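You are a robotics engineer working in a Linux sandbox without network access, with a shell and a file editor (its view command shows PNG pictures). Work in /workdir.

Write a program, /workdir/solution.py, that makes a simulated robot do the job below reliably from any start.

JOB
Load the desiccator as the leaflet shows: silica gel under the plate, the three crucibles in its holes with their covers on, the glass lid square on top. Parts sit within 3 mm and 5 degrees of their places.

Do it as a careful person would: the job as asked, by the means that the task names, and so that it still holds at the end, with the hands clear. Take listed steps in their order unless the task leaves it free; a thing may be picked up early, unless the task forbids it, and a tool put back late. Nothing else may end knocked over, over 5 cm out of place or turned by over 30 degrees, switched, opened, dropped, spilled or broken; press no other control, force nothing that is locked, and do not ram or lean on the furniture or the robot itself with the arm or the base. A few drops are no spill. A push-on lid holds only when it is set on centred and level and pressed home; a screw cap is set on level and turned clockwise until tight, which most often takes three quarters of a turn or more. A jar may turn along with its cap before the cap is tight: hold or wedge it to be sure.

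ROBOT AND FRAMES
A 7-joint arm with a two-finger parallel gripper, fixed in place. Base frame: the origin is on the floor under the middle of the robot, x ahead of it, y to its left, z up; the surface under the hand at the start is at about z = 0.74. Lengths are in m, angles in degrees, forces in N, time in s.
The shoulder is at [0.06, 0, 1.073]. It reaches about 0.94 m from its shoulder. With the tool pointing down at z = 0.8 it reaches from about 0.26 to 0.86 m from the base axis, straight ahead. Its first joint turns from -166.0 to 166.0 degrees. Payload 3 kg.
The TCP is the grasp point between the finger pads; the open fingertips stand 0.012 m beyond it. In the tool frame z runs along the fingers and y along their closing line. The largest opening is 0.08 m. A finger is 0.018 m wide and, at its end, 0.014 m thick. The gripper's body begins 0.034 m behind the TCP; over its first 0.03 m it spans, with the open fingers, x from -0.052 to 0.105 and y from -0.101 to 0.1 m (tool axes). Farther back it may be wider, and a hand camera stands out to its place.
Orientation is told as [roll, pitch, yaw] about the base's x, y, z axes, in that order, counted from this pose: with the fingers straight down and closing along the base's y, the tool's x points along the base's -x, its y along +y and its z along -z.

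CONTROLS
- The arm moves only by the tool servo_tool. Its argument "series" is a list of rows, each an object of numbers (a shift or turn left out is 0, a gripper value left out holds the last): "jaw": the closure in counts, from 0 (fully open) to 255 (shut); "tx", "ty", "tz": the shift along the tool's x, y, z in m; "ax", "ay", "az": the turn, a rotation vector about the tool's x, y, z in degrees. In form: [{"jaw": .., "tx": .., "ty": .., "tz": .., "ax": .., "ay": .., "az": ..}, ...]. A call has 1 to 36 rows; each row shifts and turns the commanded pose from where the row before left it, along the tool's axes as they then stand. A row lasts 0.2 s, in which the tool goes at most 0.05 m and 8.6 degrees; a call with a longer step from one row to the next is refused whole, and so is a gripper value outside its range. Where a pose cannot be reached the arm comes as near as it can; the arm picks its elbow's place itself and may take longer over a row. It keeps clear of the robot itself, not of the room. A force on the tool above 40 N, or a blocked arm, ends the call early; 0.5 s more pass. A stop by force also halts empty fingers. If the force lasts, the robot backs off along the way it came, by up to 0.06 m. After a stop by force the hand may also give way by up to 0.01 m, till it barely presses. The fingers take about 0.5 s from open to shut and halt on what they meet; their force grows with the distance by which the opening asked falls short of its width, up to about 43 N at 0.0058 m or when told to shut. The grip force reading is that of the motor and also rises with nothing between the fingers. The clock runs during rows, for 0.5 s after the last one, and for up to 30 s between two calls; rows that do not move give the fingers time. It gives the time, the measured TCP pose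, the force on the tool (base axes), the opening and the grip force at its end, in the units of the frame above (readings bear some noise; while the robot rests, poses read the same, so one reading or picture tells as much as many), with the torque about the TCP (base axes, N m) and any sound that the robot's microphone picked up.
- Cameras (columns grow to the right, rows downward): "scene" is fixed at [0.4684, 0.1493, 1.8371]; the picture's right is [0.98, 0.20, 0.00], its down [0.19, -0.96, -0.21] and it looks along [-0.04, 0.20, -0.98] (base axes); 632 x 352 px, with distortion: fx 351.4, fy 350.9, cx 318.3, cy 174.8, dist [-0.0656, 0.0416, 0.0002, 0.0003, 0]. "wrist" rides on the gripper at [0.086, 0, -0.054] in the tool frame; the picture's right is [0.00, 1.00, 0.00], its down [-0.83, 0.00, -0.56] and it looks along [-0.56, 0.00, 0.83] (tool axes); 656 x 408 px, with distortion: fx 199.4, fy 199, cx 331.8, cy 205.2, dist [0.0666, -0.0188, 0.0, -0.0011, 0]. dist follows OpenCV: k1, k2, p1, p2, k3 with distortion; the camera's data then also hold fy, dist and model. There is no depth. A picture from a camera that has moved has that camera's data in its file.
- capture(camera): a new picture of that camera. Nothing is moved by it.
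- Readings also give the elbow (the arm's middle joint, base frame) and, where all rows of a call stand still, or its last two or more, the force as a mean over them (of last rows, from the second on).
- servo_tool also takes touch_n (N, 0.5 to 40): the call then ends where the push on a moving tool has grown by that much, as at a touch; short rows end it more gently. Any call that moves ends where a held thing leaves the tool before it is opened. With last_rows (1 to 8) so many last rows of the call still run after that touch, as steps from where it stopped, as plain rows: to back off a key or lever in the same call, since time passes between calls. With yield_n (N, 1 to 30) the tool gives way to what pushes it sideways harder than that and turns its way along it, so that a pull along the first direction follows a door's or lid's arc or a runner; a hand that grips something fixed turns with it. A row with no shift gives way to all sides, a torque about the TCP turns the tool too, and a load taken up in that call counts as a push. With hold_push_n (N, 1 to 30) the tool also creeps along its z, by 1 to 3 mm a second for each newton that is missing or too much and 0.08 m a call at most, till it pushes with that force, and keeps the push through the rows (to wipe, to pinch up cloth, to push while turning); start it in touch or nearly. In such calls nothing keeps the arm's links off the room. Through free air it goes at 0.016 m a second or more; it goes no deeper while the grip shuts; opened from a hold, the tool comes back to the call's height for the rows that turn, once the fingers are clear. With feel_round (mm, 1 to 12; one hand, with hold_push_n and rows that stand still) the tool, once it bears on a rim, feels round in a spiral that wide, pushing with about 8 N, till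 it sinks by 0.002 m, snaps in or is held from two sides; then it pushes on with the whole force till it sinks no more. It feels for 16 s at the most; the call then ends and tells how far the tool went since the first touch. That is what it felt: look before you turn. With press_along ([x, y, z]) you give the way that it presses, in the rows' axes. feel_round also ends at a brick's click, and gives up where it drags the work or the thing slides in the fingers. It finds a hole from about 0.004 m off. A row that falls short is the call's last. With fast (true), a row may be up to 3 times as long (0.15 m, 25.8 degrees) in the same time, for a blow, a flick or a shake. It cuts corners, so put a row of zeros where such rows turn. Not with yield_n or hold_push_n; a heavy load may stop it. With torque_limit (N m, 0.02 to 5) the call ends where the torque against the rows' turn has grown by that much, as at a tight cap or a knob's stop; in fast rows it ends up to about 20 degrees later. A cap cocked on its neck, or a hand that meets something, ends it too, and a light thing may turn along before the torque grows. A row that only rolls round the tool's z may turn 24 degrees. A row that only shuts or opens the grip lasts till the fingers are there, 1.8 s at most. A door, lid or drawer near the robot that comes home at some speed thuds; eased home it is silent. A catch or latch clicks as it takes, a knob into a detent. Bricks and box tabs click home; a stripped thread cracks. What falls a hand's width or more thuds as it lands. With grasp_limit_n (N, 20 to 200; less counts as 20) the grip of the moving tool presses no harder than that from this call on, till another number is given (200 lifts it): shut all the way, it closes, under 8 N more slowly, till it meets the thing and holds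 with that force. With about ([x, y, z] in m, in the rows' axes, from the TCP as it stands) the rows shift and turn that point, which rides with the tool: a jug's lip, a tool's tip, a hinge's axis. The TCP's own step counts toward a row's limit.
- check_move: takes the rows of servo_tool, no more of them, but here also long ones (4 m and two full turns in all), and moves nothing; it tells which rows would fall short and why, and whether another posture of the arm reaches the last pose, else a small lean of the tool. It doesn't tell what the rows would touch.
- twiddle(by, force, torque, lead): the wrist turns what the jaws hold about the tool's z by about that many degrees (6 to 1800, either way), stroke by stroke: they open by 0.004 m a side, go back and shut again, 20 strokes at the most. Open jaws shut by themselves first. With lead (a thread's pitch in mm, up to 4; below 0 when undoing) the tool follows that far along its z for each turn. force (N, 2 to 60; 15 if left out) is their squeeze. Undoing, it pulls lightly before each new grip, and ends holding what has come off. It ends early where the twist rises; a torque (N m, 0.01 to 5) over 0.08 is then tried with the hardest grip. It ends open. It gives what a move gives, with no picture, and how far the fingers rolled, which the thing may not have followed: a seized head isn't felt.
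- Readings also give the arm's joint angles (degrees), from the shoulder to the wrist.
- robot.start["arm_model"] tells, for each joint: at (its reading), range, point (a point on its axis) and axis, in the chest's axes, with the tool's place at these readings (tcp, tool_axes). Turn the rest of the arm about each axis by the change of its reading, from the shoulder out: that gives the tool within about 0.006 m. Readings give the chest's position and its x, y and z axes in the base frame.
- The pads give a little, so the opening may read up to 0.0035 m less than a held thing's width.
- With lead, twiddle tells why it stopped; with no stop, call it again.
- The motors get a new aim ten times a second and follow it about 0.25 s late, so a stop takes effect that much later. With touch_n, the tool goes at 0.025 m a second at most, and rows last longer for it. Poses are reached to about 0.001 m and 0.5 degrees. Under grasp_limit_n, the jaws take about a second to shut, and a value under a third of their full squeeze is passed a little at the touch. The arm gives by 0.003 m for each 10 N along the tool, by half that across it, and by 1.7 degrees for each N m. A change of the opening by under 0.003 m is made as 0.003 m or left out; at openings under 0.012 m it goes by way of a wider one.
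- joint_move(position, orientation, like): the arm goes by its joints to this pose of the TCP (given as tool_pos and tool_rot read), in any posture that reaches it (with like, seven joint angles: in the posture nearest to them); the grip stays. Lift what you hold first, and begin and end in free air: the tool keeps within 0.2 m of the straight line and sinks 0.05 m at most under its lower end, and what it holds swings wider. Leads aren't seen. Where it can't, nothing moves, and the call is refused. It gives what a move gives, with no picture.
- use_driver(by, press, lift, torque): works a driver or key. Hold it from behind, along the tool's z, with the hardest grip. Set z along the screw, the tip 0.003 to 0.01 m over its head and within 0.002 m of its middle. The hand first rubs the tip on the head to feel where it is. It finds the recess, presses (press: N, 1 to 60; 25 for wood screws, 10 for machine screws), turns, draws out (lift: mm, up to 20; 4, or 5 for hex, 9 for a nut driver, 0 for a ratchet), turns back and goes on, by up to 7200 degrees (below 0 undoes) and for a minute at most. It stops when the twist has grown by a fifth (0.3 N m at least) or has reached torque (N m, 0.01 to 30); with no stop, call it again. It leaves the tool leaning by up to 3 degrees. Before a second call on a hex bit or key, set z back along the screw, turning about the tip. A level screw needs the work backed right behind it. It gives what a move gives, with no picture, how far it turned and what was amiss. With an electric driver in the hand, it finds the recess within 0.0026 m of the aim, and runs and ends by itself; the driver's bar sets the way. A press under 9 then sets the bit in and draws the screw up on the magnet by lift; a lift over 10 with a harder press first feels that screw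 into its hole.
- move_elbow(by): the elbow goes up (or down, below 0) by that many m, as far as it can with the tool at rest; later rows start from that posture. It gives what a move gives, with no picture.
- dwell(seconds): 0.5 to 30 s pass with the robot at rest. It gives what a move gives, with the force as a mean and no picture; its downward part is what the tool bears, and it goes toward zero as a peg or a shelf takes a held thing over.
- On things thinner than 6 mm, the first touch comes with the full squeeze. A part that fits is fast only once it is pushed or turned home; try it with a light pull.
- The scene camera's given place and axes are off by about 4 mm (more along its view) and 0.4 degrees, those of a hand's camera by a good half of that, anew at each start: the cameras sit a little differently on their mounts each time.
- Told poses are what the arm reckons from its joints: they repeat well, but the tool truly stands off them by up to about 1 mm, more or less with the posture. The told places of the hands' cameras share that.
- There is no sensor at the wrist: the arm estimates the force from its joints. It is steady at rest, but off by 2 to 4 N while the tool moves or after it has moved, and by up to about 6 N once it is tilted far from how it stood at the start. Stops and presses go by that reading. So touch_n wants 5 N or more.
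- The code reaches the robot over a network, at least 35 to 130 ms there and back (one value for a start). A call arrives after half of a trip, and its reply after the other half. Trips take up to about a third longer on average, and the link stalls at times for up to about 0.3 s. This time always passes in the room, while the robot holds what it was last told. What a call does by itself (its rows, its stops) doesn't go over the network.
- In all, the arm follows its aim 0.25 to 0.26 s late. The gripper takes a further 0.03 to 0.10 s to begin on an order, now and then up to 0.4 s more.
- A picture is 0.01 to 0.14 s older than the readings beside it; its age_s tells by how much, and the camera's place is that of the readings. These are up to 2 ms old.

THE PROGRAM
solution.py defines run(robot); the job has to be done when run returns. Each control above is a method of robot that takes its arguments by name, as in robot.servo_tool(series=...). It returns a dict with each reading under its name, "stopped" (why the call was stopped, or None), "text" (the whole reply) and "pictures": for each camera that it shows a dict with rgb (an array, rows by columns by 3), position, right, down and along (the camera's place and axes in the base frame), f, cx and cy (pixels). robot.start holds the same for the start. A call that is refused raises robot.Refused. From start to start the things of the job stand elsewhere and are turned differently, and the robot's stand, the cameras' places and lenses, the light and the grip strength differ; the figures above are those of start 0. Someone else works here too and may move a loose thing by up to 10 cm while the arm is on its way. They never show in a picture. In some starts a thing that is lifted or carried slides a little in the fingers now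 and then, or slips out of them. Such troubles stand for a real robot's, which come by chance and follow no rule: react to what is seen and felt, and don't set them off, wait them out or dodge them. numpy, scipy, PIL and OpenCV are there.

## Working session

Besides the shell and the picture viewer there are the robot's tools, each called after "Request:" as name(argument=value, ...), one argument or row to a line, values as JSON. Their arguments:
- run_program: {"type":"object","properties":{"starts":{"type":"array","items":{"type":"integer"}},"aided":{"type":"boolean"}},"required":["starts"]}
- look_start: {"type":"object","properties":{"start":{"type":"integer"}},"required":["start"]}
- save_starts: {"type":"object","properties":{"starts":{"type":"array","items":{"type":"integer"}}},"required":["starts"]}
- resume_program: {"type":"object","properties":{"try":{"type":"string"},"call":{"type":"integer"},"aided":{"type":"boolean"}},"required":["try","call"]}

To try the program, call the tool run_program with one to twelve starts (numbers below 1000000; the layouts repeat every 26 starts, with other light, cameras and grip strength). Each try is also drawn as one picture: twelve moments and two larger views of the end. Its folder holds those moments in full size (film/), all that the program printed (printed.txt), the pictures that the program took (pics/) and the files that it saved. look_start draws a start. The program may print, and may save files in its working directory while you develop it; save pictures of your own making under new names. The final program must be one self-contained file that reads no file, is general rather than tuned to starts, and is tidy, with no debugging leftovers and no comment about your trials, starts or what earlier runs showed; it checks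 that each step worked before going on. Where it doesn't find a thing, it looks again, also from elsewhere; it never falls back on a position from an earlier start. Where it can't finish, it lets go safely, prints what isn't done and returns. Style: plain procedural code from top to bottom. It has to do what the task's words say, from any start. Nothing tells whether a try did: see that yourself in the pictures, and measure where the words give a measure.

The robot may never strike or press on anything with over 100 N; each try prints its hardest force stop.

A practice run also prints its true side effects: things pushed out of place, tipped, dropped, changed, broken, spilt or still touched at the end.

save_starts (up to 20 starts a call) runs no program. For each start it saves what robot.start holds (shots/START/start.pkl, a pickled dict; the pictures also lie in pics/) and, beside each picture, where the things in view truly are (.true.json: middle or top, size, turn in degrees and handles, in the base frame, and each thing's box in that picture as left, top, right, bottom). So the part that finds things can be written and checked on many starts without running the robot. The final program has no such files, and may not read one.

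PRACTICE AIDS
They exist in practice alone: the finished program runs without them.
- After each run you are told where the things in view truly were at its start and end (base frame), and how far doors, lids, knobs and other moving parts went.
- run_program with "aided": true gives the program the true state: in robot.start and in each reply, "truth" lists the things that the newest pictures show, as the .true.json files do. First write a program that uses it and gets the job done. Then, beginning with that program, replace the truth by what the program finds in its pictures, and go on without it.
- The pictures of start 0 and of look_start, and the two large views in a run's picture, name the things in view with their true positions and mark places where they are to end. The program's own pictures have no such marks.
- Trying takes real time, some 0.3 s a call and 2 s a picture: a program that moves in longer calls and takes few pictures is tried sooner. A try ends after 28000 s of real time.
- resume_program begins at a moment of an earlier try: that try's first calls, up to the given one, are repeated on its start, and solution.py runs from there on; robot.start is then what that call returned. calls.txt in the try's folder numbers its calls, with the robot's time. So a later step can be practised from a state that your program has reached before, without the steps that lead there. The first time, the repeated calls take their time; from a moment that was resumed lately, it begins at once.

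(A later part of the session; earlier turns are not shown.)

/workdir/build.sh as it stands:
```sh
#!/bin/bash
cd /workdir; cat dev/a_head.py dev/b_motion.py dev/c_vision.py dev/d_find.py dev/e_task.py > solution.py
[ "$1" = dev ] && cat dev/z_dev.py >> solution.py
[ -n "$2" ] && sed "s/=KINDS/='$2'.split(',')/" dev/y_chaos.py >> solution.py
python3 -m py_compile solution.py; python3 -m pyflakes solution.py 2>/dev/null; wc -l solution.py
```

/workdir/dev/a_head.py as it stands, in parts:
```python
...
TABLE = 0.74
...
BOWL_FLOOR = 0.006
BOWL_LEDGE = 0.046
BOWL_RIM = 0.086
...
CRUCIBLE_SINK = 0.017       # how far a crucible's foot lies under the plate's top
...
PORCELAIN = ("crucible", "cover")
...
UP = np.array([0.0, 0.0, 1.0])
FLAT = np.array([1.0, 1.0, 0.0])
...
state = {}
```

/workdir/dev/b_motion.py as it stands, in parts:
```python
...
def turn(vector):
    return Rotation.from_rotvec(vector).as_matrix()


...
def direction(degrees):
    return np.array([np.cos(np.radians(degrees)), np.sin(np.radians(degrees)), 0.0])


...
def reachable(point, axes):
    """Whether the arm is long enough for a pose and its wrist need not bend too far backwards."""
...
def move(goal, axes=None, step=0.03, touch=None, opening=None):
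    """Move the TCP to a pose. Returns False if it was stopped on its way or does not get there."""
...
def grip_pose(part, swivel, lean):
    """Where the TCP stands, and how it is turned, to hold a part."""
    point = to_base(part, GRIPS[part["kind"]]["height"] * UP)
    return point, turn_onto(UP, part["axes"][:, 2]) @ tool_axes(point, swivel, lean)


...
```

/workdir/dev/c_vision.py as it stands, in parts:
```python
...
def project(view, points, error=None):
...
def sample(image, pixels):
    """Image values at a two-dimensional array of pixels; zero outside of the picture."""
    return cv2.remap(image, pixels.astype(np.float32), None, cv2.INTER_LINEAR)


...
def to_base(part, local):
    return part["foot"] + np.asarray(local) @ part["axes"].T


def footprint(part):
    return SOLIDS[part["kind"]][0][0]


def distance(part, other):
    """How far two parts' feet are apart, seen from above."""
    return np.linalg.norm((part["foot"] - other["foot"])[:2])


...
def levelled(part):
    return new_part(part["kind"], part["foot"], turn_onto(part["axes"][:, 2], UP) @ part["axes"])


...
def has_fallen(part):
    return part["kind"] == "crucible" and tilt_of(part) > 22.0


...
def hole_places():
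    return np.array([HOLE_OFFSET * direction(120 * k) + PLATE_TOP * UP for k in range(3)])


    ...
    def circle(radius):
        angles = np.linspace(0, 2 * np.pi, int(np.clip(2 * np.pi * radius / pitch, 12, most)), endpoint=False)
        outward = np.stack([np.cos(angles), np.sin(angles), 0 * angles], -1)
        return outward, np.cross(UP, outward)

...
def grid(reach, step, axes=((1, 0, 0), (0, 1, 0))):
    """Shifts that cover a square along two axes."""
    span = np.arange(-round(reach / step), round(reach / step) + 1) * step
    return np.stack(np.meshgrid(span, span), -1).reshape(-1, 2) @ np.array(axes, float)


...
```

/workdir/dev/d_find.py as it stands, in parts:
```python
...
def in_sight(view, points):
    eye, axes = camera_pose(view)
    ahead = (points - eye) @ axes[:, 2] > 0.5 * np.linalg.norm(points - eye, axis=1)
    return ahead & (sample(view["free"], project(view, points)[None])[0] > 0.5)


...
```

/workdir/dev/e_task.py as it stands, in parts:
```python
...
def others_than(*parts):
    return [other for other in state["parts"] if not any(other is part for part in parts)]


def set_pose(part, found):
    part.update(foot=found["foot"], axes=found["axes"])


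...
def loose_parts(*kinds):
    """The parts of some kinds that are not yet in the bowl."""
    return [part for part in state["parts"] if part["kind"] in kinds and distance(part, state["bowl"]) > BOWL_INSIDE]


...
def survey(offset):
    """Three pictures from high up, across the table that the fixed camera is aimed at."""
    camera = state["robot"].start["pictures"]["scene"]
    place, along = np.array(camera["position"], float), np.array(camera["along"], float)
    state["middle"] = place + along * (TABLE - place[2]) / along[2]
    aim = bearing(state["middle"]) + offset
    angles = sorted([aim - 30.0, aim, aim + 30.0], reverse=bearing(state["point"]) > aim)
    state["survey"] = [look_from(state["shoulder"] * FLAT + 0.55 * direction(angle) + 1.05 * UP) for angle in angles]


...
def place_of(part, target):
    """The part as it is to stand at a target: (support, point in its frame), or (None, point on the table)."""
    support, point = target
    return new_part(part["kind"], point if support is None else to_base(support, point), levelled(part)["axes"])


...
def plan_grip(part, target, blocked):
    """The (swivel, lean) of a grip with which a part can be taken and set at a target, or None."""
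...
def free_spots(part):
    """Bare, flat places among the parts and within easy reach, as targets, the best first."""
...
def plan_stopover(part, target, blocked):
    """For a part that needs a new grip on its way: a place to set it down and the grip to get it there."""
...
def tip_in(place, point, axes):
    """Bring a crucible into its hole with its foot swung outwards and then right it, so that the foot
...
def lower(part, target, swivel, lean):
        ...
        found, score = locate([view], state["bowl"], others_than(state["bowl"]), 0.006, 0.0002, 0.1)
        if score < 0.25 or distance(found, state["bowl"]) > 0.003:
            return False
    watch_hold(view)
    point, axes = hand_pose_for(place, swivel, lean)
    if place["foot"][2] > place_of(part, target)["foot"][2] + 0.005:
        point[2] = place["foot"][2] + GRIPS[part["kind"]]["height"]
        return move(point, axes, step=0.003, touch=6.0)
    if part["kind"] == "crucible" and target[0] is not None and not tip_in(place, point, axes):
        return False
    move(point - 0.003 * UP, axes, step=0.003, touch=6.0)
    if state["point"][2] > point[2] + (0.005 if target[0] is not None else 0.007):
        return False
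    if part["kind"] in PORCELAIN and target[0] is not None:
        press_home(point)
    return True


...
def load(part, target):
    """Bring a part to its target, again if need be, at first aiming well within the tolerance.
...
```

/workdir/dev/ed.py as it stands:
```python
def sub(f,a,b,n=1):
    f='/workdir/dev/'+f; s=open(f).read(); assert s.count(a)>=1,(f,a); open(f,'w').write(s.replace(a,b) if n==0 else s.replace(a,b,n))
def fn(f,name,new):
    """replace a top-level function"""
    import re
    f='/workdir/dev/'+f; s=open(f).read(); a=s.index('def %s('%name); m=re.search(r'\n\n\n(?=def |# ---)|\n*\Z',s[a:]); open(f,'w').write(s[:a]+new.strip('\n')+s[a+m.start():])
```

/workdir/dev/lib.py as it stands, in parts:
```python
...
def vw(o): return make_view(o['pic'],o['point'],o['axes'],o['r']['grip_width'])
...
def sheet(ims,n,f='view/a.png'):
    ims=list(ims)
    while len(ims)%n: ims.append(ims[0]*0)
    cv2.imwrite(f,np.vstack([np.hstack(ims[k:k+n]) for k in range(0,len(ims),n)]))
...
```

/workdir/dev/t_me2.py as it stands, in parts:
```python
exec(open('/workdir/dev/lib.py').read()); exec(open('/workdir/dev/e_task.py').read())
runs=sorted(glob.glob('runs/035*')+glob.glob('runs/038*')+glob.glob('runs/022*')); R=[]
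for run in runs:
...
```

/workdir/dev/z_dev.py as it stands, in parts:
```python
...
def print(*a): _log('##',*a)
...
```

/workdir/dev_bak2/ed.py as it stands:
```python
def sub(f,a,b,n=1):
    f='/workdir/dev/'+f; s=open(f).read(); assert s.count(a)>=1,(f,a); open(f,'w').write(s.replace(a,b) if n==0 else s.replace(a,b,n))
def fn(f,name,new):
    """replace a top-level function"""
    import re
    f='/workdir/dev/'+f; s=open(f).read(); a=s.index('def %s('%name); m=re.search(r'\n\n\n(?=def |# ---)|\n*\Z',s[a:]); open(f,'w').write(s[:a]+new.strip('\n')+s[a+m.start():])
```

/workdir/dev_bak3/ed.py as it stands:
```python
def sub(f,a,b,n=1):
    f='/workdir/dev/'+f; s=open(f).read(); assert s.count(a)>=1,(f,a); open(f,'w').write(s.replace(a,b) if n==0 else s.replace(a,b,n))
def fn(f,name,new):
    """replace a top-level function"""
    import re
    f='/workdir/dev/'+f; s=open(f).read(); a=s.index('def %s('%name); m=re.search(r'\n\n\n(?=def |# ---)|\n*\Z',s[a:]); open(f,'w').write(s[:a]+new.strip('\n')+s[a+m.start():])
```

View /workdir/runs/049_start152/film.png

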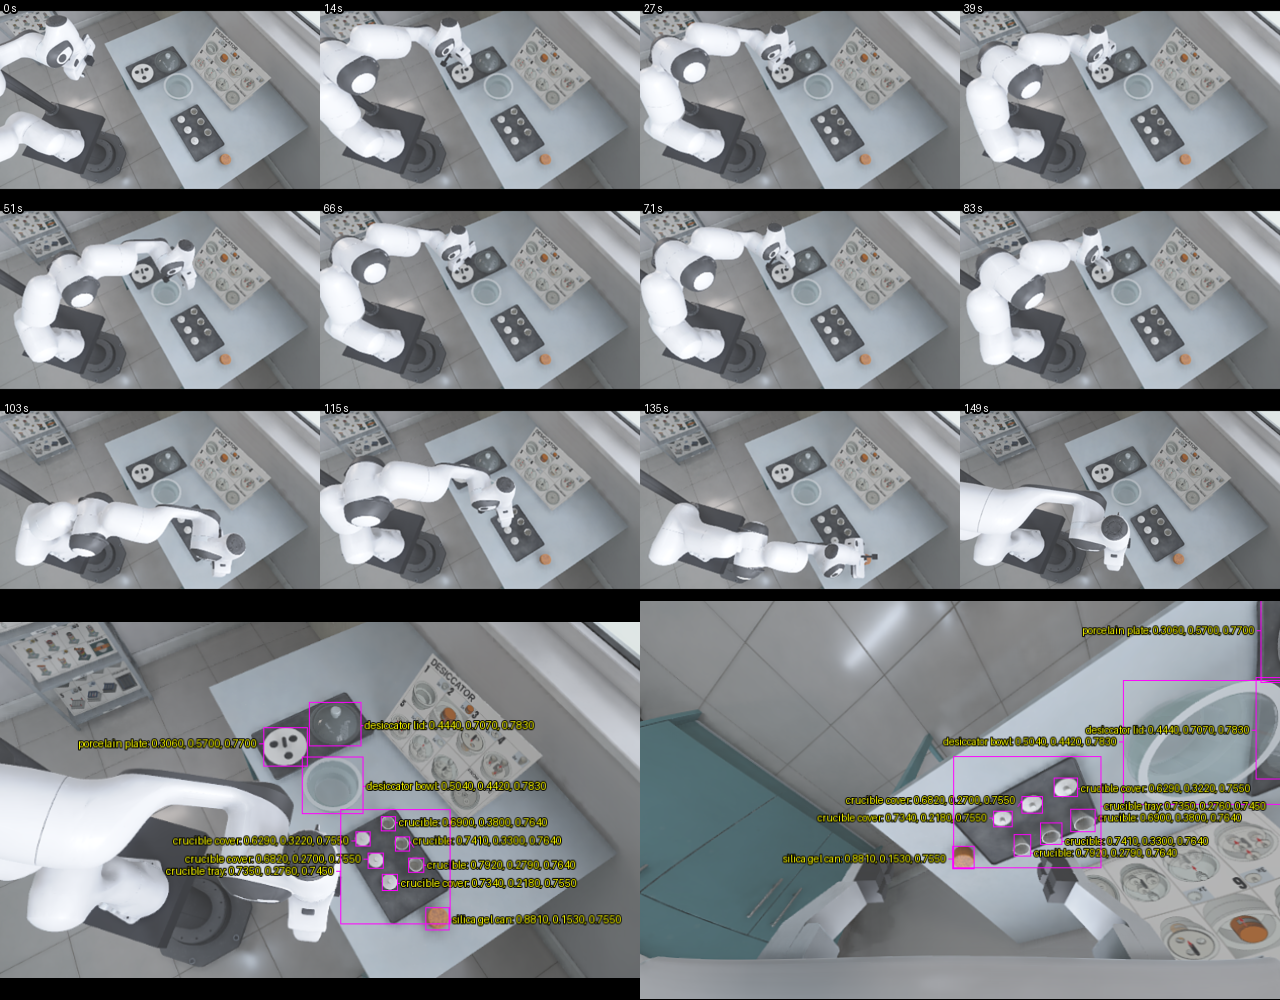

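```bash
cd /workdir; tail -42 runs/049_start152/calls.txt | tr '\n' ';'; python3 - <<'E'
import cv2,glob,numpy as np,json
fs=[f for f in sorted(glob.glob('runs/049_start152/pics/*_wrist.png')) if 48<=int(f.split('/')[-1][:3])]
ims=[]
for f in fs:
    im=cv2.imread(f); j=json.load(open(f[:-3]+'json')); print(f[-13:],j['position'])
    im=cv2.resize(im,None,fx=.7,fy=.7,interpolation=cv2.INTER_AREA); cv2.putText(im,f.split('/')[-1][:3],(3,14),0,0.5,(0,0,255),1)
    ims.append(im)
n=3
while len(ims)%n: ims.append(ims[0]*0)
cv2.imwrite('view/a.png',np.vstack([np.hstack(ims[k:k+n]) for k in range(0,len(ims),n)]))
E
```

```text
42 67.9 s servo_tool;43 71.5 s servo_tool;44 72.7 s servo_tool;45 72.8 s capture;46 74.0 s servo_tool;47 77.4 s servo_tool;48 78.4 s servo_tool;49 78.5 s capture;50 79.5 s servo_tool;51 83.1 s servo_tool;52 84.1 s servo_tool;53 84.2 s capture;54 85.2 s servo_tool;55 91.8 s servo_tool;56 91.9 s capture;57 96.4 s servo_tool;58 96.5 s capture;59 102.8 s servo_tool;60 102.9 s capture;61 106.4 s servo_tool;62 106.5 s capture;63 108.9 s servo_tool;64 109.0 s capture;65 112.2 s servo_tool;66 112.3 s capture;67 115.4 s servo_tool;68 115.5 s capture;69 118.3 s servo_tool;70 118.4 s capture;71 121.0 s servo_tool;72 121.2 s capture;73 127.6 s servo_tool;74 129.0 s servo_tool;75 129.1 s capture;76 133.4 s servo_tool;77 134.6 s servo_tool;78 137.7 s servo_tool;79 139.9 s servo_tool;80 140.9 s servo_tool;81 144.7 s servo_tool;82 144.8 s capture;83 148.6 s servo_tool;051_wrist.png [0.249, 0.6001, 0.9148]
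056_wrist.png [0.2738, 0.4922, 0.879]
061_wrist.png [0.4045, 0.5278, 0.9132]
066_wrist.png [0.3301, 0.6229, 0.904]
070_wrist.png [0.4428, 0.385, 0.9649]
072_wrist.png [0.3789, 0.5935, 0.9824]
075_wrist.png [0.7227, 0.126, 0.9818]
077_wrist.png [0.6376, 0.2813, 0.9829]
080_wrist.png [0.5895, 0.3211, 0.9841]
082_wrist.png [0.6851, 0.2401, 0.9831]
085_wrist.png [0.5286, 0.2665, 0.9827]
087_wrist.png [0.6248, 0.1839, 0.9845]
089_wrist.png [0.577, 0.2251, 0.9833]
093_wrist.png [0.9214, 0.1636, 0.9129]
102_wrist.png [0.8235, 0.0578, 0.9838]
```

View /workdir/view/a.png

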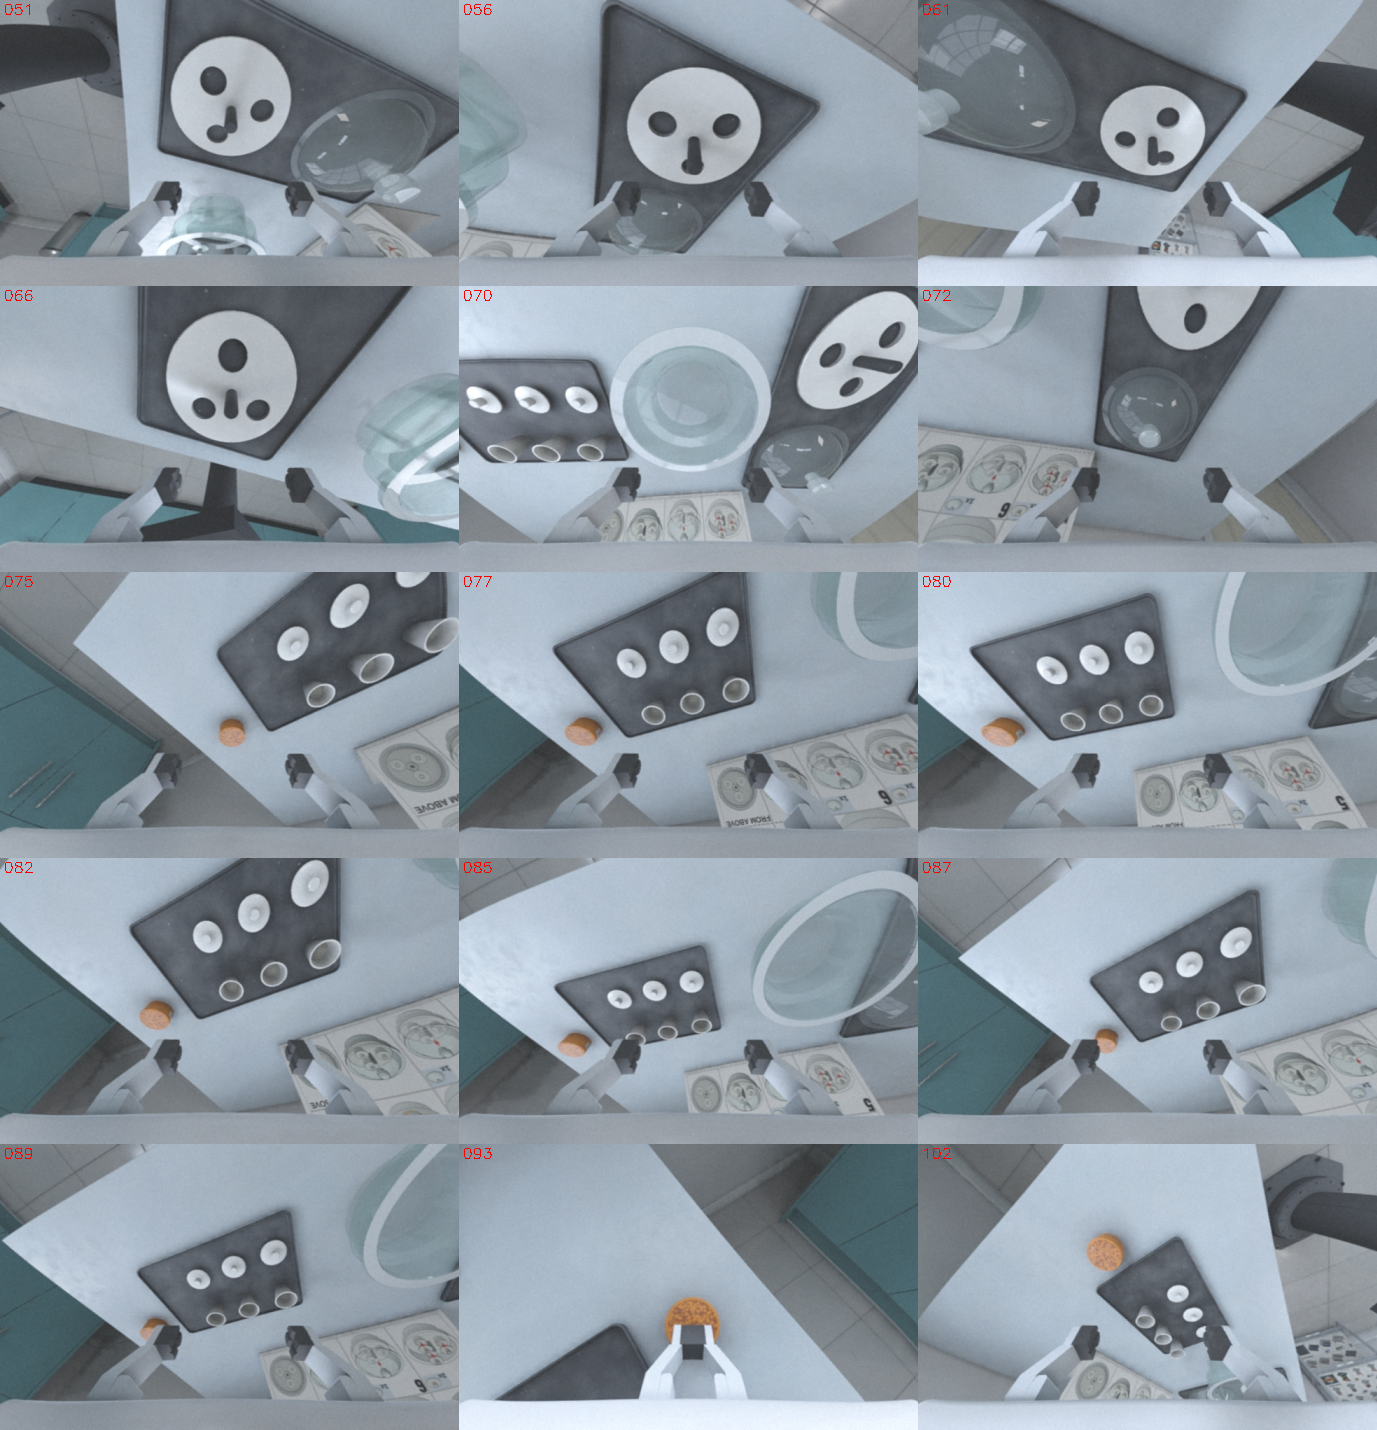

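```bash
cd /workdir; ./build.sh dev
```

```text
1725 solution.py
```

Request:
run_program(
  starts=[152],
  aided=true,
)

```text
start 152: the program ran to its end; ended at 421 s after 270 calls; force stops 0; side effects: none; picture: runs/050_start152/film.png
truly, at the start (base frame, m): desiccator bowl middle [0.564, 0.5, 0.783], turned -47.0 degrees; silica gel can middle [0.918, 0.161, 0.755], turned 171.0 degrees; porcelain plate middle [0.306, 0.57, 0.77], turned -25.0 degrees; crucible middle [0.69, 0.38, 0.764], turned -45.0 degrees; crucible cover middle [0.629, 0.322, 0.755], turned -45.0 degrees; crucible middle [0.741, 0.33, 0.764], turned -45.0 degrees; crucible cover middle [0.682, 0.27, 0.755], turned -45.0 degrees; crucible middle [0.792, 0.279, 0.764], turned -45.0 degrees; crucible cover middle [0.734, 0.218, 0.755], turned -45.0 degrees; desiccator lid middle [0.444, 0.707, 0.783], turned -45.0 degrees
truly, at the end (base frame, m): desiccator bowl middle [0.564, 0.5, 0.783], turned -47.0 degrees; porcelain plate middle [0.566, 0.501, 0.812], turned -47.0 degrees; crucible middle [0.594, 0.528, 0.794], turned -2.0 degrees; crucible cover middle [0.595, 0.528, 0.819], turned -59.0 degrees; crucible middle [0.528, 0.512, 0.794], turned -92.0 degrees; crucible cover middle [0.53, 0.512, 0.819], turned -29.0 degrees; crucible middle [0.575, 0.463, 0.794], turned 36.0 degrees; crucible cover middle [0.575, 0.463, 0.819], turned -20.0 degrees; desiccator lid middle [0.565, 0.5, 0.865], turned -62.0 degrees; desiccator tray middle [0.381, 0.644, 0.745], turned -45.0 degrees
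cru 37.9/2 cru 38.6/0 cru 41.0/2 cov 41.8/2 cov 36.1/2 cov 38.6/0 lid 1.0/0 pla 2.2/0 can 1.4/0
cpu 36 pics 83 pick_up:11 slide_can:1 find_again:2 hunt:2 let_go:1 ['The desiccator is loaded.']
```

```bash
cd /workdir; ./build.sh; awk '/> load <can/{on=1} on' runs/050_start152/log.txt | cut -c1-170 | head -50
```

```text
1653 solution.py
> load <can [917.7, 162.6, 740.7] 0 err[0, 2, 1] t0> (<bowl [563.3, 501.2, 739.9] 0 err[-1, 1, 0] t0> [0.0, 0.0, 0.006])
 plan_grip None
 > plan_stopover <can [917.7, 162.6, 740.7] 0 err[0, 2, 1] t0> (<bowl [563.3, 501.2, 739.9] 0 err[-1, 1, 0] t0> [0.0, 0.0, 0.006]) ()
  plan_grip (180 -30)
  plan_grip (37.5 5)
 < plan_stopover ((None [0.5293, 0.3598, 0.74]) (180 -30)) t=78
 > come_over <can [917.7, 162.6, 740.7] 0 err[0, 2, 1] t0> 180 -30
  pic 19 call 49
  locate (<can [918.4, 163.1, 739.4] 0 err[0, 2, -1] t0> 0.9261)
 < come_over <can [918.4, 163.1, 739.4] 0 err[0, 2, -1] t0> t=86
 > pick_up <can [918.4, 163.1, 739.4] 0 err[0, 2, -1] t0> 180 -30 ()
  pic 20 call 51
  locate (<can [918.4, 163.0, 739.4] 0 err[0, 2, -1] t0> 0.863)
 < pick_up True t=93
 > put_down <can [910.1, 161.2, 767.8] 0 err[-8, 0, 28] t0> (None [0.5293, 0.3598, 0.74]) -30
  pic 21 call 56
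  held_pose (<can [529.6, 360.1, 855.9] 1 err[0, 1, -1] t0> 0.8726)
  watch_hold <can [529.6, 360.1, 856.1] 0 err[0, 1, -1] t0> [-0.0174, 0.0001, 0.0297] 0.0552 20.4
  > lower <can [529.6, 360.1, 856.1] 0 err[0, 1, -1] t0> (None [0.5293, 0.3598, 0.74]) 195 -30
   pic 22 call 58
   held_pose (<can [530.3, 359.9, 805.5] 0 err[0, 2, -1] t0> 0.8689)
   watch_hold <can [530.4, 359.9, 805.7] 0 err[0, 2, 0] t0> [-0.0174, 0.0001, 0.0297] 0.0552 21.1
   move [0.5295, 0.3599, 0.7714] at [0.5298, 0.3605, 0.7736] stopped in row 24: the force on the tool changed by as much  [-0.3, -1.2, 2.3] 0.0552
  < lower True t=107
 < put_down True t=108
 > retrieve <can [529.7, 360.3, 739.2] 0 err[0, 2, -67] t0> (<bowl [563.3, 501.2, 739.9] 0 err[-1, 1, 0] t0> [0.0, 0.0, 0.006])
  > find_again <can [529.7, 360.3, 739.2] 0 err[0, 2, -67] t0>
   pic 23 call 63
   locate (<cover [627.6, 323.8, 745.3] 0 err[-1, 2, 1] t0> 0.7508)
   locate (<cover [626.6, 323.6, 746.4] 1 err[-2, 2, 2] t0> 0.7578)
   > hunt can [0.5297, 0.3603, 0.7392] [9]
    pic 24 call 65
    locate (<can [529.5, 359.4, 741.4] 0 err[0, 0, 1] t0> 0.8835)
    locate (<can [529.8, 359.6, 742.3] 3 err[-1, 0, 2] t0> 0.8834)
   < hunt <can [529.5, 359.4, 741.4] 0 err[0, 0, 1] t0> t=117
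  < find_again True t=117
 < retrieve True t=117
 plan_grip (187.5 -10)
 > come_over <can [529.5, 359.4, 741.4] 0 err[0, 0, 1] t0> 187.5 -10
  pic 25 call 68
  locate (<can [530.3, 360.5, 739.1] 0 err[0, 1, -1] t0> 0.8536)
  locate (<can [530.5, 360.5, 739.7] 1 err[1, 2, 0] t0> 0.8472)
 < come_over <can [530.3, 360.5, 739.1] 0 err[0, 1, -1] t0> t=125
 > pick_up <can [530.3, 360.5, 739.1] 0 err[0, 1, -1] t0> 187.5 -10 ()
  pic 26 call 70
  locate (<can [530.2, 360.3, 739.1] 0 err[0, 1, -1] t0> 0.7996)
 < pick_up True t=132
 > put_down <can [526.9, 358.3, 768.7] 0 err[-3, -1, 29] t0> (<bowl [563.3, 501.2, 739.9] 0 err[-1, 1, 0] t0> [0.0, 0.0, 0.006]) -10
  pic 27 call 75
  held_pose (<can [563.6, 501.2, 855.1] 0 err[0, 1, -1] t0> 0.8417)
```

```bash
cd /workdir; cat > dev/t_fs.py <<'E'
exec(open('/workdir/dev/lib.py').read()); _ld=load; exec(open('/workdir/dev/e_task.py').read())
def setup(run):
    D=_ld(run); state['mount_error']=D[-1]['cal']; state['survey']=[vw(o) for o in D[:3]]
    state['parts']=[o for o in D if len(o['parts'])==10][0]['parts']; state['held']=None
    for p in state['parts']: state[p['kind']]=p
    state['first_places']=np.array([p['foot'] for p in state['parts']]); return D
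if __name__=='__main__':
  for run in sorted(glob.glob('runs/048*')+glob.glob('runs/050*')):
    D=setup(run); can=state['can']; out=[len(free_spots(can))]
    tg=(state['bowl'],BOWL_FLOOR*UP); out.append(plan_grip(can,tg,()))
    if '152' in run:
        state['bowl']['foot'][:2]=[.504,.442]; state['first_places'][1,:2]=[.504,.442]
        out+=['moved',len(free_spots(can)),plan_stopover(can,tg,())]
    print(run,*out,flush=True)
E
python3 dev/t_fs.py
```

```text
runs/048_start128 5 (np.float64(0.0), 0)
runs/048_start130 12 (np.float64(0.0), 0)
runs/048_start132 27 (np.float64(0.0), 5)
runs/048_start134 2 (np.float64(0.0), 10)
runs/048_start140 12 (np.float64(0.0), 5)
runs/048_start141 8 (np.float64(-37.5), 0)
runs/048_start142 11 (np.float64(0.0), 0)
runs/048_start143 14 (np.float64(-30.0), 0)
runs/048_start144 8 (np.float64(0.0), 0)
runs/048_start145 11 (np.float64(0.0), 5)
runs/048_start146 4 None
runs/048_start147 12 (np.float64(-30.0), 0)
runs/050_start152 7 None moved 0 (None, None)
```

```bash
cd /workdir; cat > dev/t_fs2.py <<'E'
__name__='x'; exec(open('/workdir/dev/t_fs.py').read())
STEP=0.004
def table_map():
    feet=state['first_places']
    points=feet.mean(0)*FLAT+TABLE*UP+grid(0.5,STEP)
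    side=int(round(np.sqrt(len(points)))); rows=points.reshape(side,side,3)
    steep,seen,top=np.zeros((3,side,side))
    for view in state['survey']:
        shown=np.array([in_sight(view,row) for row in rows])
        image=cv2.GaussianBlur(np.log(view['light']['image']+10),(0,0),1.2)
        slope=np.hypot(cv2.Sobel(image,cv2.CV_32F,1,0),cv2.Sobel(image,cv2.CV_32F,0,1))/8
        px=project(view,rows)
        steep+=shown*sample(slope,px); seen+=shown; top+=shown*sample(view['light']['image'],px)
    return rows,np.where(seen>0,steep/np.maximum(seen,1),1.0),top/np.maximum(seen,1)
ims=[]
runs=sorted(glob.glob('runs/048*')+glob.glob('runs/050*')+glob.glob('runs/035*')+glob.glob('runs/038*'))
print(len(runs))
for run in runs[int(sys.argv[1]):int(sys.argv[2])]:
    D=setup(run); rows,steep,top=table_map()
    thr=float(sys.argv[3])
    room=cv2.distanceTransform(np.uint8(steep<thr),cv2.DIST_L2,5)*STEP
    n,lab=cv2.connectedComponents(np.uint8(room>0.012))
    hull=cv2.convexHull(np.float32(state['first_places'][:,:2]))
    ins=np.array([[cv2.pointPolygonTest(hull,(float(p[0]),float(p[1])),True) for p in r] for r in rows])
    ok=np.isin(lab,np.unique(lab[(ins>-0.03)&(lab>0)]))
    im=np.dstack([np.clip(top*1.3,0,255)]*3).astype(np.uint8)
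    im[steep>thr]=(im[steep>thr]*0.6+[0,0,90]).astype(np.uint8); im[ok]=(im[ok]*.6+[0,60,0]).astype(np.uint8)
    r=np.linalg.norm((rows-state['shoulder'])[...,:2],axis=2)
    im[ok&(room>0.04)&(r>.42)&(r<.77)&(ins>-0.15)]=(255,120,0)
    cv2.putText(im,run[5:],(3,14),0,0.45,(255,255,255),1); ims.append(im)
    print(run[5:],'%.4f'%np.median(steep[ok]),end='; ')
sheet(ims,6)
E
python3 dev/t_fs2.py 0 24 0.008
```

```text
29
035_start0 0.0017; 035_start10 0.0028; 035_start11 0.0030; 035_start14 0.0017; 035_start15 0.0017; 035_start18 0.0022; 035_start19 0.0017; 035_start2 0.0019; 035_start21 0.0023; 035_start23 0.0017; 035_start3 0.0018; 035_start7 0.0015; 038_start105 0.0020; 038_start107 0.0019; 038_start108 0.0021; 038_start115 0.0020; 048_start128 0.0016; 048_start130 0.0018; 048_start132 0.0025; 048_start134 0.0013; 048_start140 0.0018; 048_start141 0.0022; 048_start142 0.0016; 048_start143 0.0017; 
```

View /workdir/view/a.png

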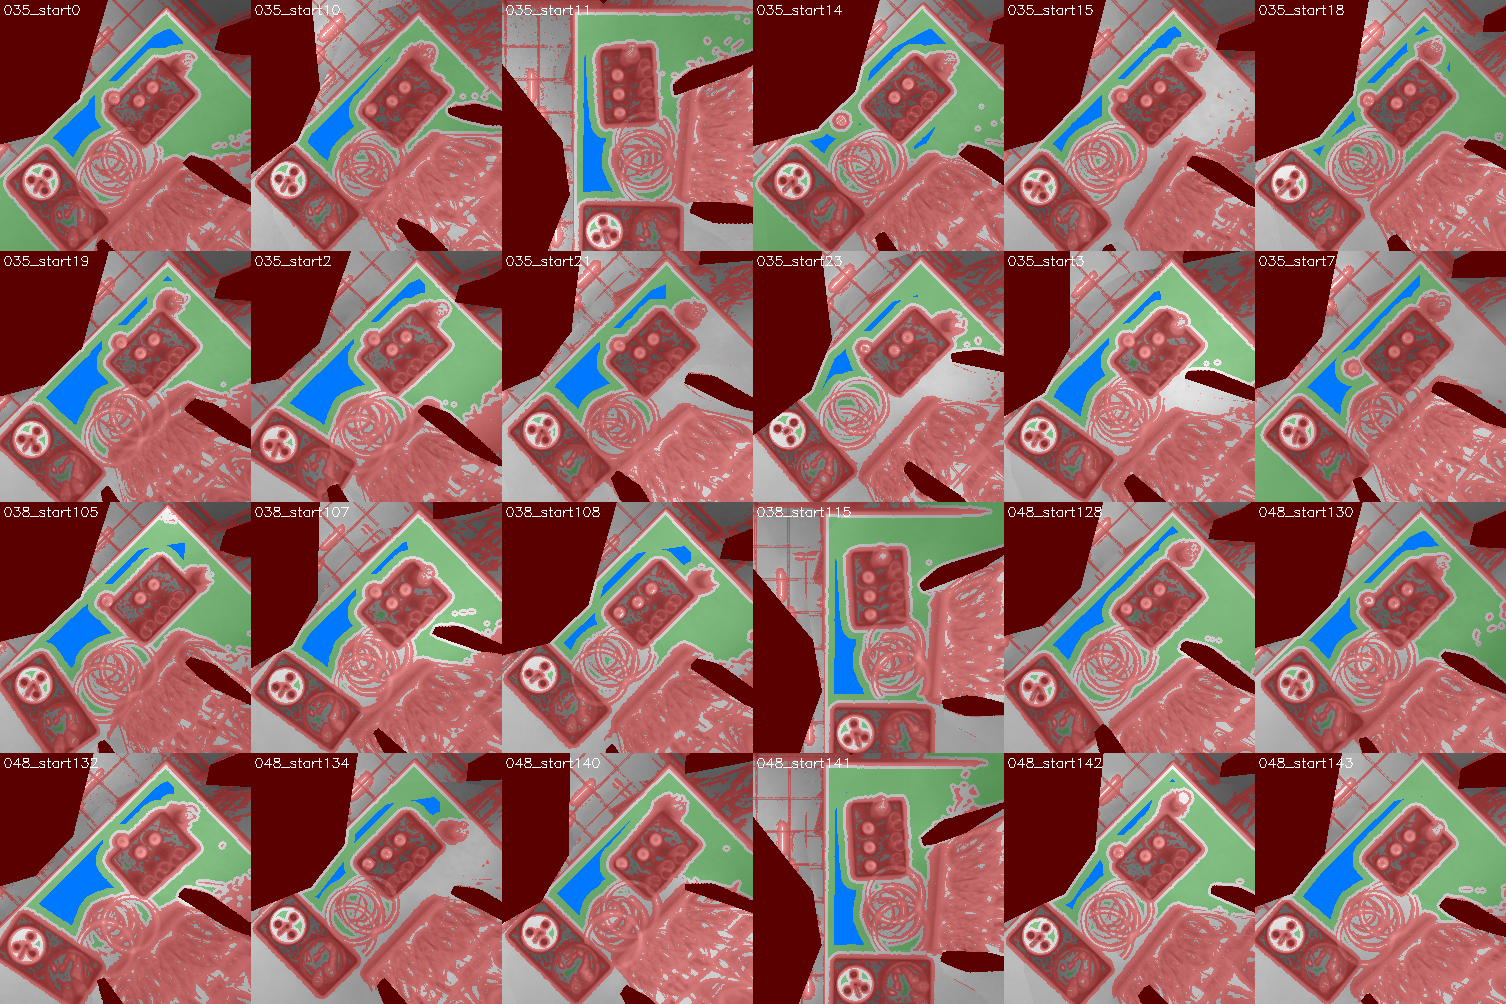

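```bash
cd /workdir; cp dev/e_task.py /tmp/e_before2.py; python3 - <<'E'
exec(open('/workdir/dev/ed.py').read())
fn('e_task.py','free_spots','''def bare_patches(middle):
    """The points at the table's height round a middle where the survey shows no edge, how far each is from
    one, and the number of the bare patch that it lies in."""
    step, count = 0.004, 125
    rows = (middle * FLAT + TABLE * UP + grid(count * step, step)).reshape(2 * count + 1, -1, 3)
    steepness, seen = np.zeros((2, *rows.shape[:2]))
    for view in state["survey"]:
        slope = np.hypot(*np.gradient(cv2.GaussianBlur(view["light"]["image"], (0, 0), 1.2)))
        shown = np.array([in_sight(view, row) for row in rows])
        steepness += shown * sample(slope, project(view, rows))
        seen += shown
    rooms = step * cv2.distanceTransform(np.uint8(steepness < 1.2 * seen), cv2.DIST_L2, 5)
    patches = cv2.connectedComponents(np.uint8(rooms > 0.012))[1]
    return rows[patches > 0], rooms[patches > 0], patches[patches > 0]


def depth_within(corners, points):
    """How far points lie inside the convex outline of some corners, seen from above."""
    hull = cv2.convexHull(np.float32(corners[:, :2]))
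    return np.array([cv2.pointPolygonTest(hull, (x, y), True) for x, y in points[:, :2].tolist()])


def free_spots(part):
    """Bare, flat places within easy reach, as targets, the best first. They are among the parts or, for a
    part that cannot roll, in front of them with no edge, such as that of the table, in between."""
    feet = state["first_places"]
    points, rooms, patches = bare_patches(feet.mean(0))
    outside = -depth_within(feet, points)
    area = feet if has_fallen(part) else np.vstack([feet, state["shoulder"]])
    radius = np.linalg.norm((points - state["shoulder"]) * FLAT, axis=1)
    room = footprint(part) + (0.014 if has_fallen(part) else 0.004)
    free = np.isin(patches, patches[outside < rooms + 0.01]) & (depth_within(area, points) > -0.04)
    free &= (rooms > room) & (radius > 0.42) & (radius < 0.77)
    for other in others_than(part):
        free &= np.linalg.norm((points - other["foot"]) * FLAT, axis=1) > footprint(other) + room + 0.016
    costs = 0.15 * np.linalg.norm(points - part["foot"], axis=1) + np.maximum(outside, 0.04) - np.minimum(rooms, 0.06)
    spots = []
    while free.any():
        point = points[free][np.argmin(costs[free])]
        spots.append((None, point))
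        free &= np.linalg.norm(points - point, axis=1) > 0.025
    return spots
''')
sub('e_task.py','''    if part["kind"] == "crucible" and target[0] is not None and not tip_in(place, point, axes):
        return False
    move(point - 0.003 * UP, axes, step=0.003, touch=6.0)
    if state["point"][2] > point[2] + (0.005 if target[0] is not None else 0.007):
        return False
    if part["kind"] in PORCELAIN and target[0] is not None:
''','''    if target[0] is None:
        touched = not move(point - 0.010 * UP, axes, step=0.003, touch=6.0)
        return touched and state["point"][2] < point[2] + 0.007
    if part["kind"] == "crucible" and not tip_in(place, point, axes):
        return False
    move(point - 0.003 * UP, axes, step=0.003, touch=6.0)
    if state["point"][2] > point[2] + 0.005:
        return False
    if part["kind"] in PORCELAIN:
''')
E
cat > dev/t_fs3.py <<'E'
__name__='x'; exec(open('/workdir/dev/t_fs.py').read())
runs=sorted(glob.glob('runs/048*')+glob.glob('runs/050*')+glob.glob('runs/035*')+glob.glob('runs/038*'))
ims=[]
for run in runs:
    D=setup(run); can=state['can']; t=time.time(); S=free_spots(can); t=time.time()-t
    cr=[p for p in state['parts'] if p['kind']=='crucible'][0]; ly=dict(cr,axes=turn(np.radians([76,0,0])))
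    S2=free_spots(ly); S3=free_spots(state['cover'])
    print(run[5:],len(S),len(S2),len(S3),'%.1fs'%t,end='; ')
    m=state['first_places'].mean(0); rows=(m*FLAT+TABLE*UP+grid(.5,.004)).reshape(251,251,3)
    top,seen=np.zeros((2,251,251))
    for v in state['survey']:
        sh=np.array([in_sight(v,r) for r in rows]); top+=sh*sample(v['light']['image'],project(v,rows)); seen+=sh
    im=np.dstack([np.clip(top/np.maximum(seen,1)*1.3,0,255)]*3).astype(np.uint8)
    for SS,c,r in ((S3,(0,200,0),3),(S,(255,0,0),2),(S2,(0,0,255),1)):
        for _,p in SS: cv2.circle(im,tuple(np.round((p-m)[:2]/.004+125).astype(int).tolist()),r,c,-1)
    cv2.putText(im,run[5:],(3,14),0,0.45,(255,255,255),1); ims.append(im)
sheet(ims,6)
E
python3 dev/t_fs3.py; python3 dev/t_fs.py | tail -1
```

```text
035_start0 47 16 61 0.1s; 035_start10 43 19 55 0.1s; 035_start11 43 5 55 0.1s; 035_start14 24 8 39 0.1s; 035_start15 36 6 50 0.1s; 035_start18 23 10 38 0.1s; 035_start19 66 38 78 0.1s; 035_start2 67 37 90 0.1s; 035_start21 56 23 64 0.1s; 035_start23 21 9 32 0.1s; 035_start3 44 23 54 0.1s; 035_start7 50 12 67 0.1s; 038_start105 57 30 71 0.1s; 038_start107 45 23 54 0.1s; 038_start108 26 5 38 0.1s; 038_start115 42 5 54 0.1s; 048_start128 47 4 62 0.1s; 048_start130 43 16 56 0.1s; 048_start132 66 39 81 0.1s; 048_start134 21 4 33 0.1s; 048_start140 40 17 51 0.1s; 048_start141 42 5 55 0.1s; 048_start142 27 15 37 0.1s; 048_start143 59 18 67 0.1s; 048_start144 23 7 34 0.1s; 048_start145 35 8 50 0.1s; 048_start146 24 4 34 0.1s; 048_start147 46 10 58 0.1s; 050_start152 50 8 62 0.1s; runs/050_start152 50 None moved 29 ((None, array([0.49139433, 0.30083524, 0.74      ])), (np.float64(180.0), -30))
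```

View /workdir/view/a.png

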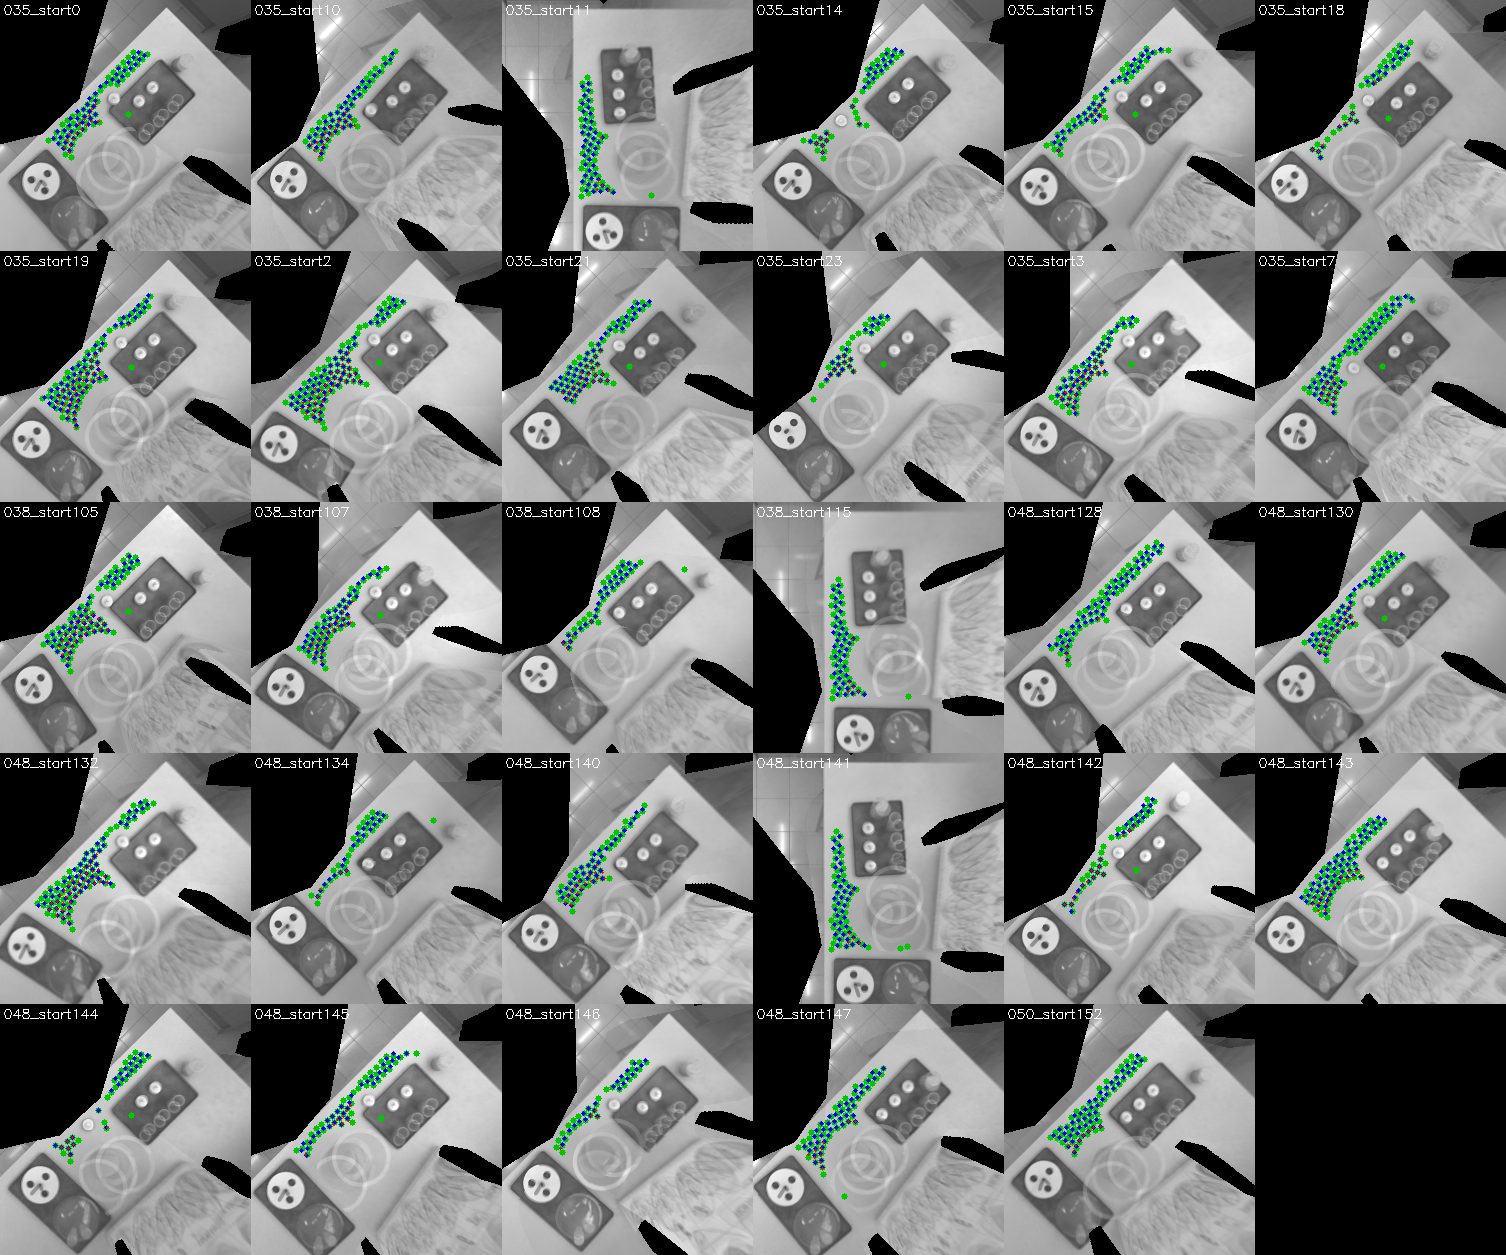

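```bash
cd /workdir; nproc; cat > dev/t_plan.py <<'E'
__name__='x'; exec(open('/workdir/dev/t_fs.py').read())
import copy
runs=sorted(glob.glob('runs/048*')+glob.glob('runs/050*')+glob.glob('runs/035*')+glob.glob('runs/038*'))
k,n=int(sys.argv[1]),int(sys.argv[2]); rng=np.random.default_rng(k+int(sys.argv[4]))
def go(p,t,log):
    if plan_grip(p,t,()) is None:
        s,pl=plan_stopover(p,t,())
        if pl is None:
            log.append('FAIL %s r=%.2f'%(p['kind'],np.linalg.norm((p['foot']-state['shoulder'])[:2]))); ok=False
        else: log.append('stop '+p['kind'])
    set_pose(p,place_of(p,t))
for run in runs[k::n]:
    D=setup(run); P0=copy.deepcopy(state['parts']); res=[]
    pts,rooms,pat=bare_patches(state['first_places'].mean(0))
    for trial in range(int(sys.argv[3])):
        state['parts']=copy.deepcopy(P0)
        for p in state['parts']: state[p['kind']]=p
        who=state['bowl'] if trial%2==0 else state['parts'][rng.choice([2,3,3,4,5,6,7,8,9])]
        for _ in range(200):
            d=direction(rng.uniform(0,360))*rng.uniform(.05,.10); q=dict(who,foot=who['foot']+d)
            if min(distance(q,o)-footprint(o)-footprint(q) for o in others_than(who))>0.015 and np.linalg.norm((q['foot']-state['shoulder'])[:2])<(0.78 if who['kind']=='bowl' else 0.85): break
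        else: continue
        who['foot']=q['foot']; log=[]; bowl,plate=state['bowl'],state['plate']
        go(state['can'],(bowl,BOWL_FLOOR*UP),log); go(plate,(bowl,BOWL_LEDGE*UP),log)
        holes=sorted(hole_places(),key=lambda h:-np.linalg.norm(to_base(plate,h)-state['shoulder']))
        rank=lambda p:(reachable(*grip_pose(levelled(p),0.,0.)),distance(p,bowl)); C=[]
        for h in holes:
            c=sorted(loose_parts('crucible'),key=rank)[0]; go(c,(plate,h-CRUCIBLE_SINK*UP),log); C.append(c)
        for c in C: go(sorted(loose_parts('cover'),key=rank)[0],(c,0.034*UP),log)
        go(state['lid'],(bowl,BOWL_RIM*UP),log)
        if any('FAIL' in l for l in log): print(run[5:],who['kind'],d.round(3)[:2],'bowl r=%.2f'%np.linalg.norm((bowl['foot']-state['shoulder'])[:2]),log,flush=True)
        res.append(sum('stop' in l for l in log))
    print('#',run[5:],res,flush=True)
E
for k in 0 1 2 3; do OMP_NUM_THREADS=1 timeout 570 python3 dev/t_plan.py $k 4 8 0 > /tmp/pl$k.txt 2>&1 & done; wait; cat /tmp/pl?.txt | grep -v '^#'; cat /tmp/pl?.txt | grep '^#' | tr '\n' ' '
```

```text
2
# 035_start0 [0, 1, 0, 0, 0, 0, 0, 0] # 035_start15 [0, 0, 0, 0, 0, 0, 0, 0] # 035_start21 [1, 1, 1, 1, 1, 1, 1, 1] # 038_start105 [1, 1, 1, 1, 1, 1, 1, 1] # 048_start128 [0, 0, 0, 0, 0, 0, 0, 0] # 048_start140 [0, 0, 0, 0, 0, 1, 0, 0] # 048_start144 [0, 0, 0, 0, 0, 0, 0, 0] # 050_start152 [1, 1, 1, 1, 1, 0, 1, 1] # 035_start10 [0, 0, 0, 0, 0, 0, 0, 0] # 035_start18 [0, 0, 0, 0, 0, 0, 0, 0] # 035_start23 [1, 0, 1, 1, 1, 1, 1, 1] # 038_start107 [0, 0, 0, 0, 0, 0, 0, 0] # 048_start130 [0, 0, 0, 0, 0, 0, 0, 0] # 048_start141 [0, 0, 0, 0, 0, 1, 0, 0] # 048_start145 [0, 0, 0, 0, 0, 0, 0, 0] # 035_start11 [0, 0, 0, 0, 0, 0, 0, 0] # 035_start19 [0, 0, 0, 0, 0, 0, 0, 0] # 035_start3 [0, 1, 0, 0,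 0, 0, 0, 1] # 038_start108 [0, 0, 0, 0, 0, 0, 0, 0] # 048_start132 [0, 0, 0, 1, 0, 0, 0, 0] # 048_start142 [0, 0, 0, 0, 0, 0, 0, 0] # 048_start146 [1, 1, 1, 1, 1, 1, 1, 1] # 035_start14 [0, 0, 0, 0, 0, 0, 0, 0] # 035_start2 [0, 0, 0, 1, 0, 0, 0, 0] # 035_start7 [0, 0, 0, 0, 0, 0, 0, 0] # 038_start115 [0, 0, 0, 0, 0, 0, 0, 1] # 048_start134 [0, 0, 0, 0, 0, 0, 0, 0] # 048_start143 [0, 1, 0, 0, 0, 0, 0, 0] # 048_start147 [0, 0, 0, 0, 0, 1, 0, 0] 
```

```bash
cd /workdir; cat dev/y_chaos.py; ./build.sh dev
```

```text
# ---- practice only: drop each carried part of the listed kinds once, on its way
import os as _os
_KINDS=KINDS
_dropped=set(); _R0=_R; _rng=np.random.default_rng()
class _R(_R0):
    def servo_tool(s,**k):
        p=state.get('held'); rows=k['series']
        if p is not None and p['kind'] in _KINDS and id(p) not in _dropped and state['point'][2]>0.88 and sum(np.hypot(r.get('tx',0),r.get('ty',0)) for r in rows)>0.1:
            _dropped.add(id(p)); n=int(_rng.integers(0,len(rows)-1)); rows=rows[:n+2]; rows[n]['jaw']=jaw_counts(GRIPS[p['kind']]['release']+0.006)
            _log('CHAOS',p['kind'],n,len(k['series'])); r=dict(_R0.__getattr__(s,'servo_tool')(series=rows)); r['stopped']='chaos: the held thing left'; return r
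        return _R0.__getattr__(s,'servo_tool')(**k)
1745 solution.py
```

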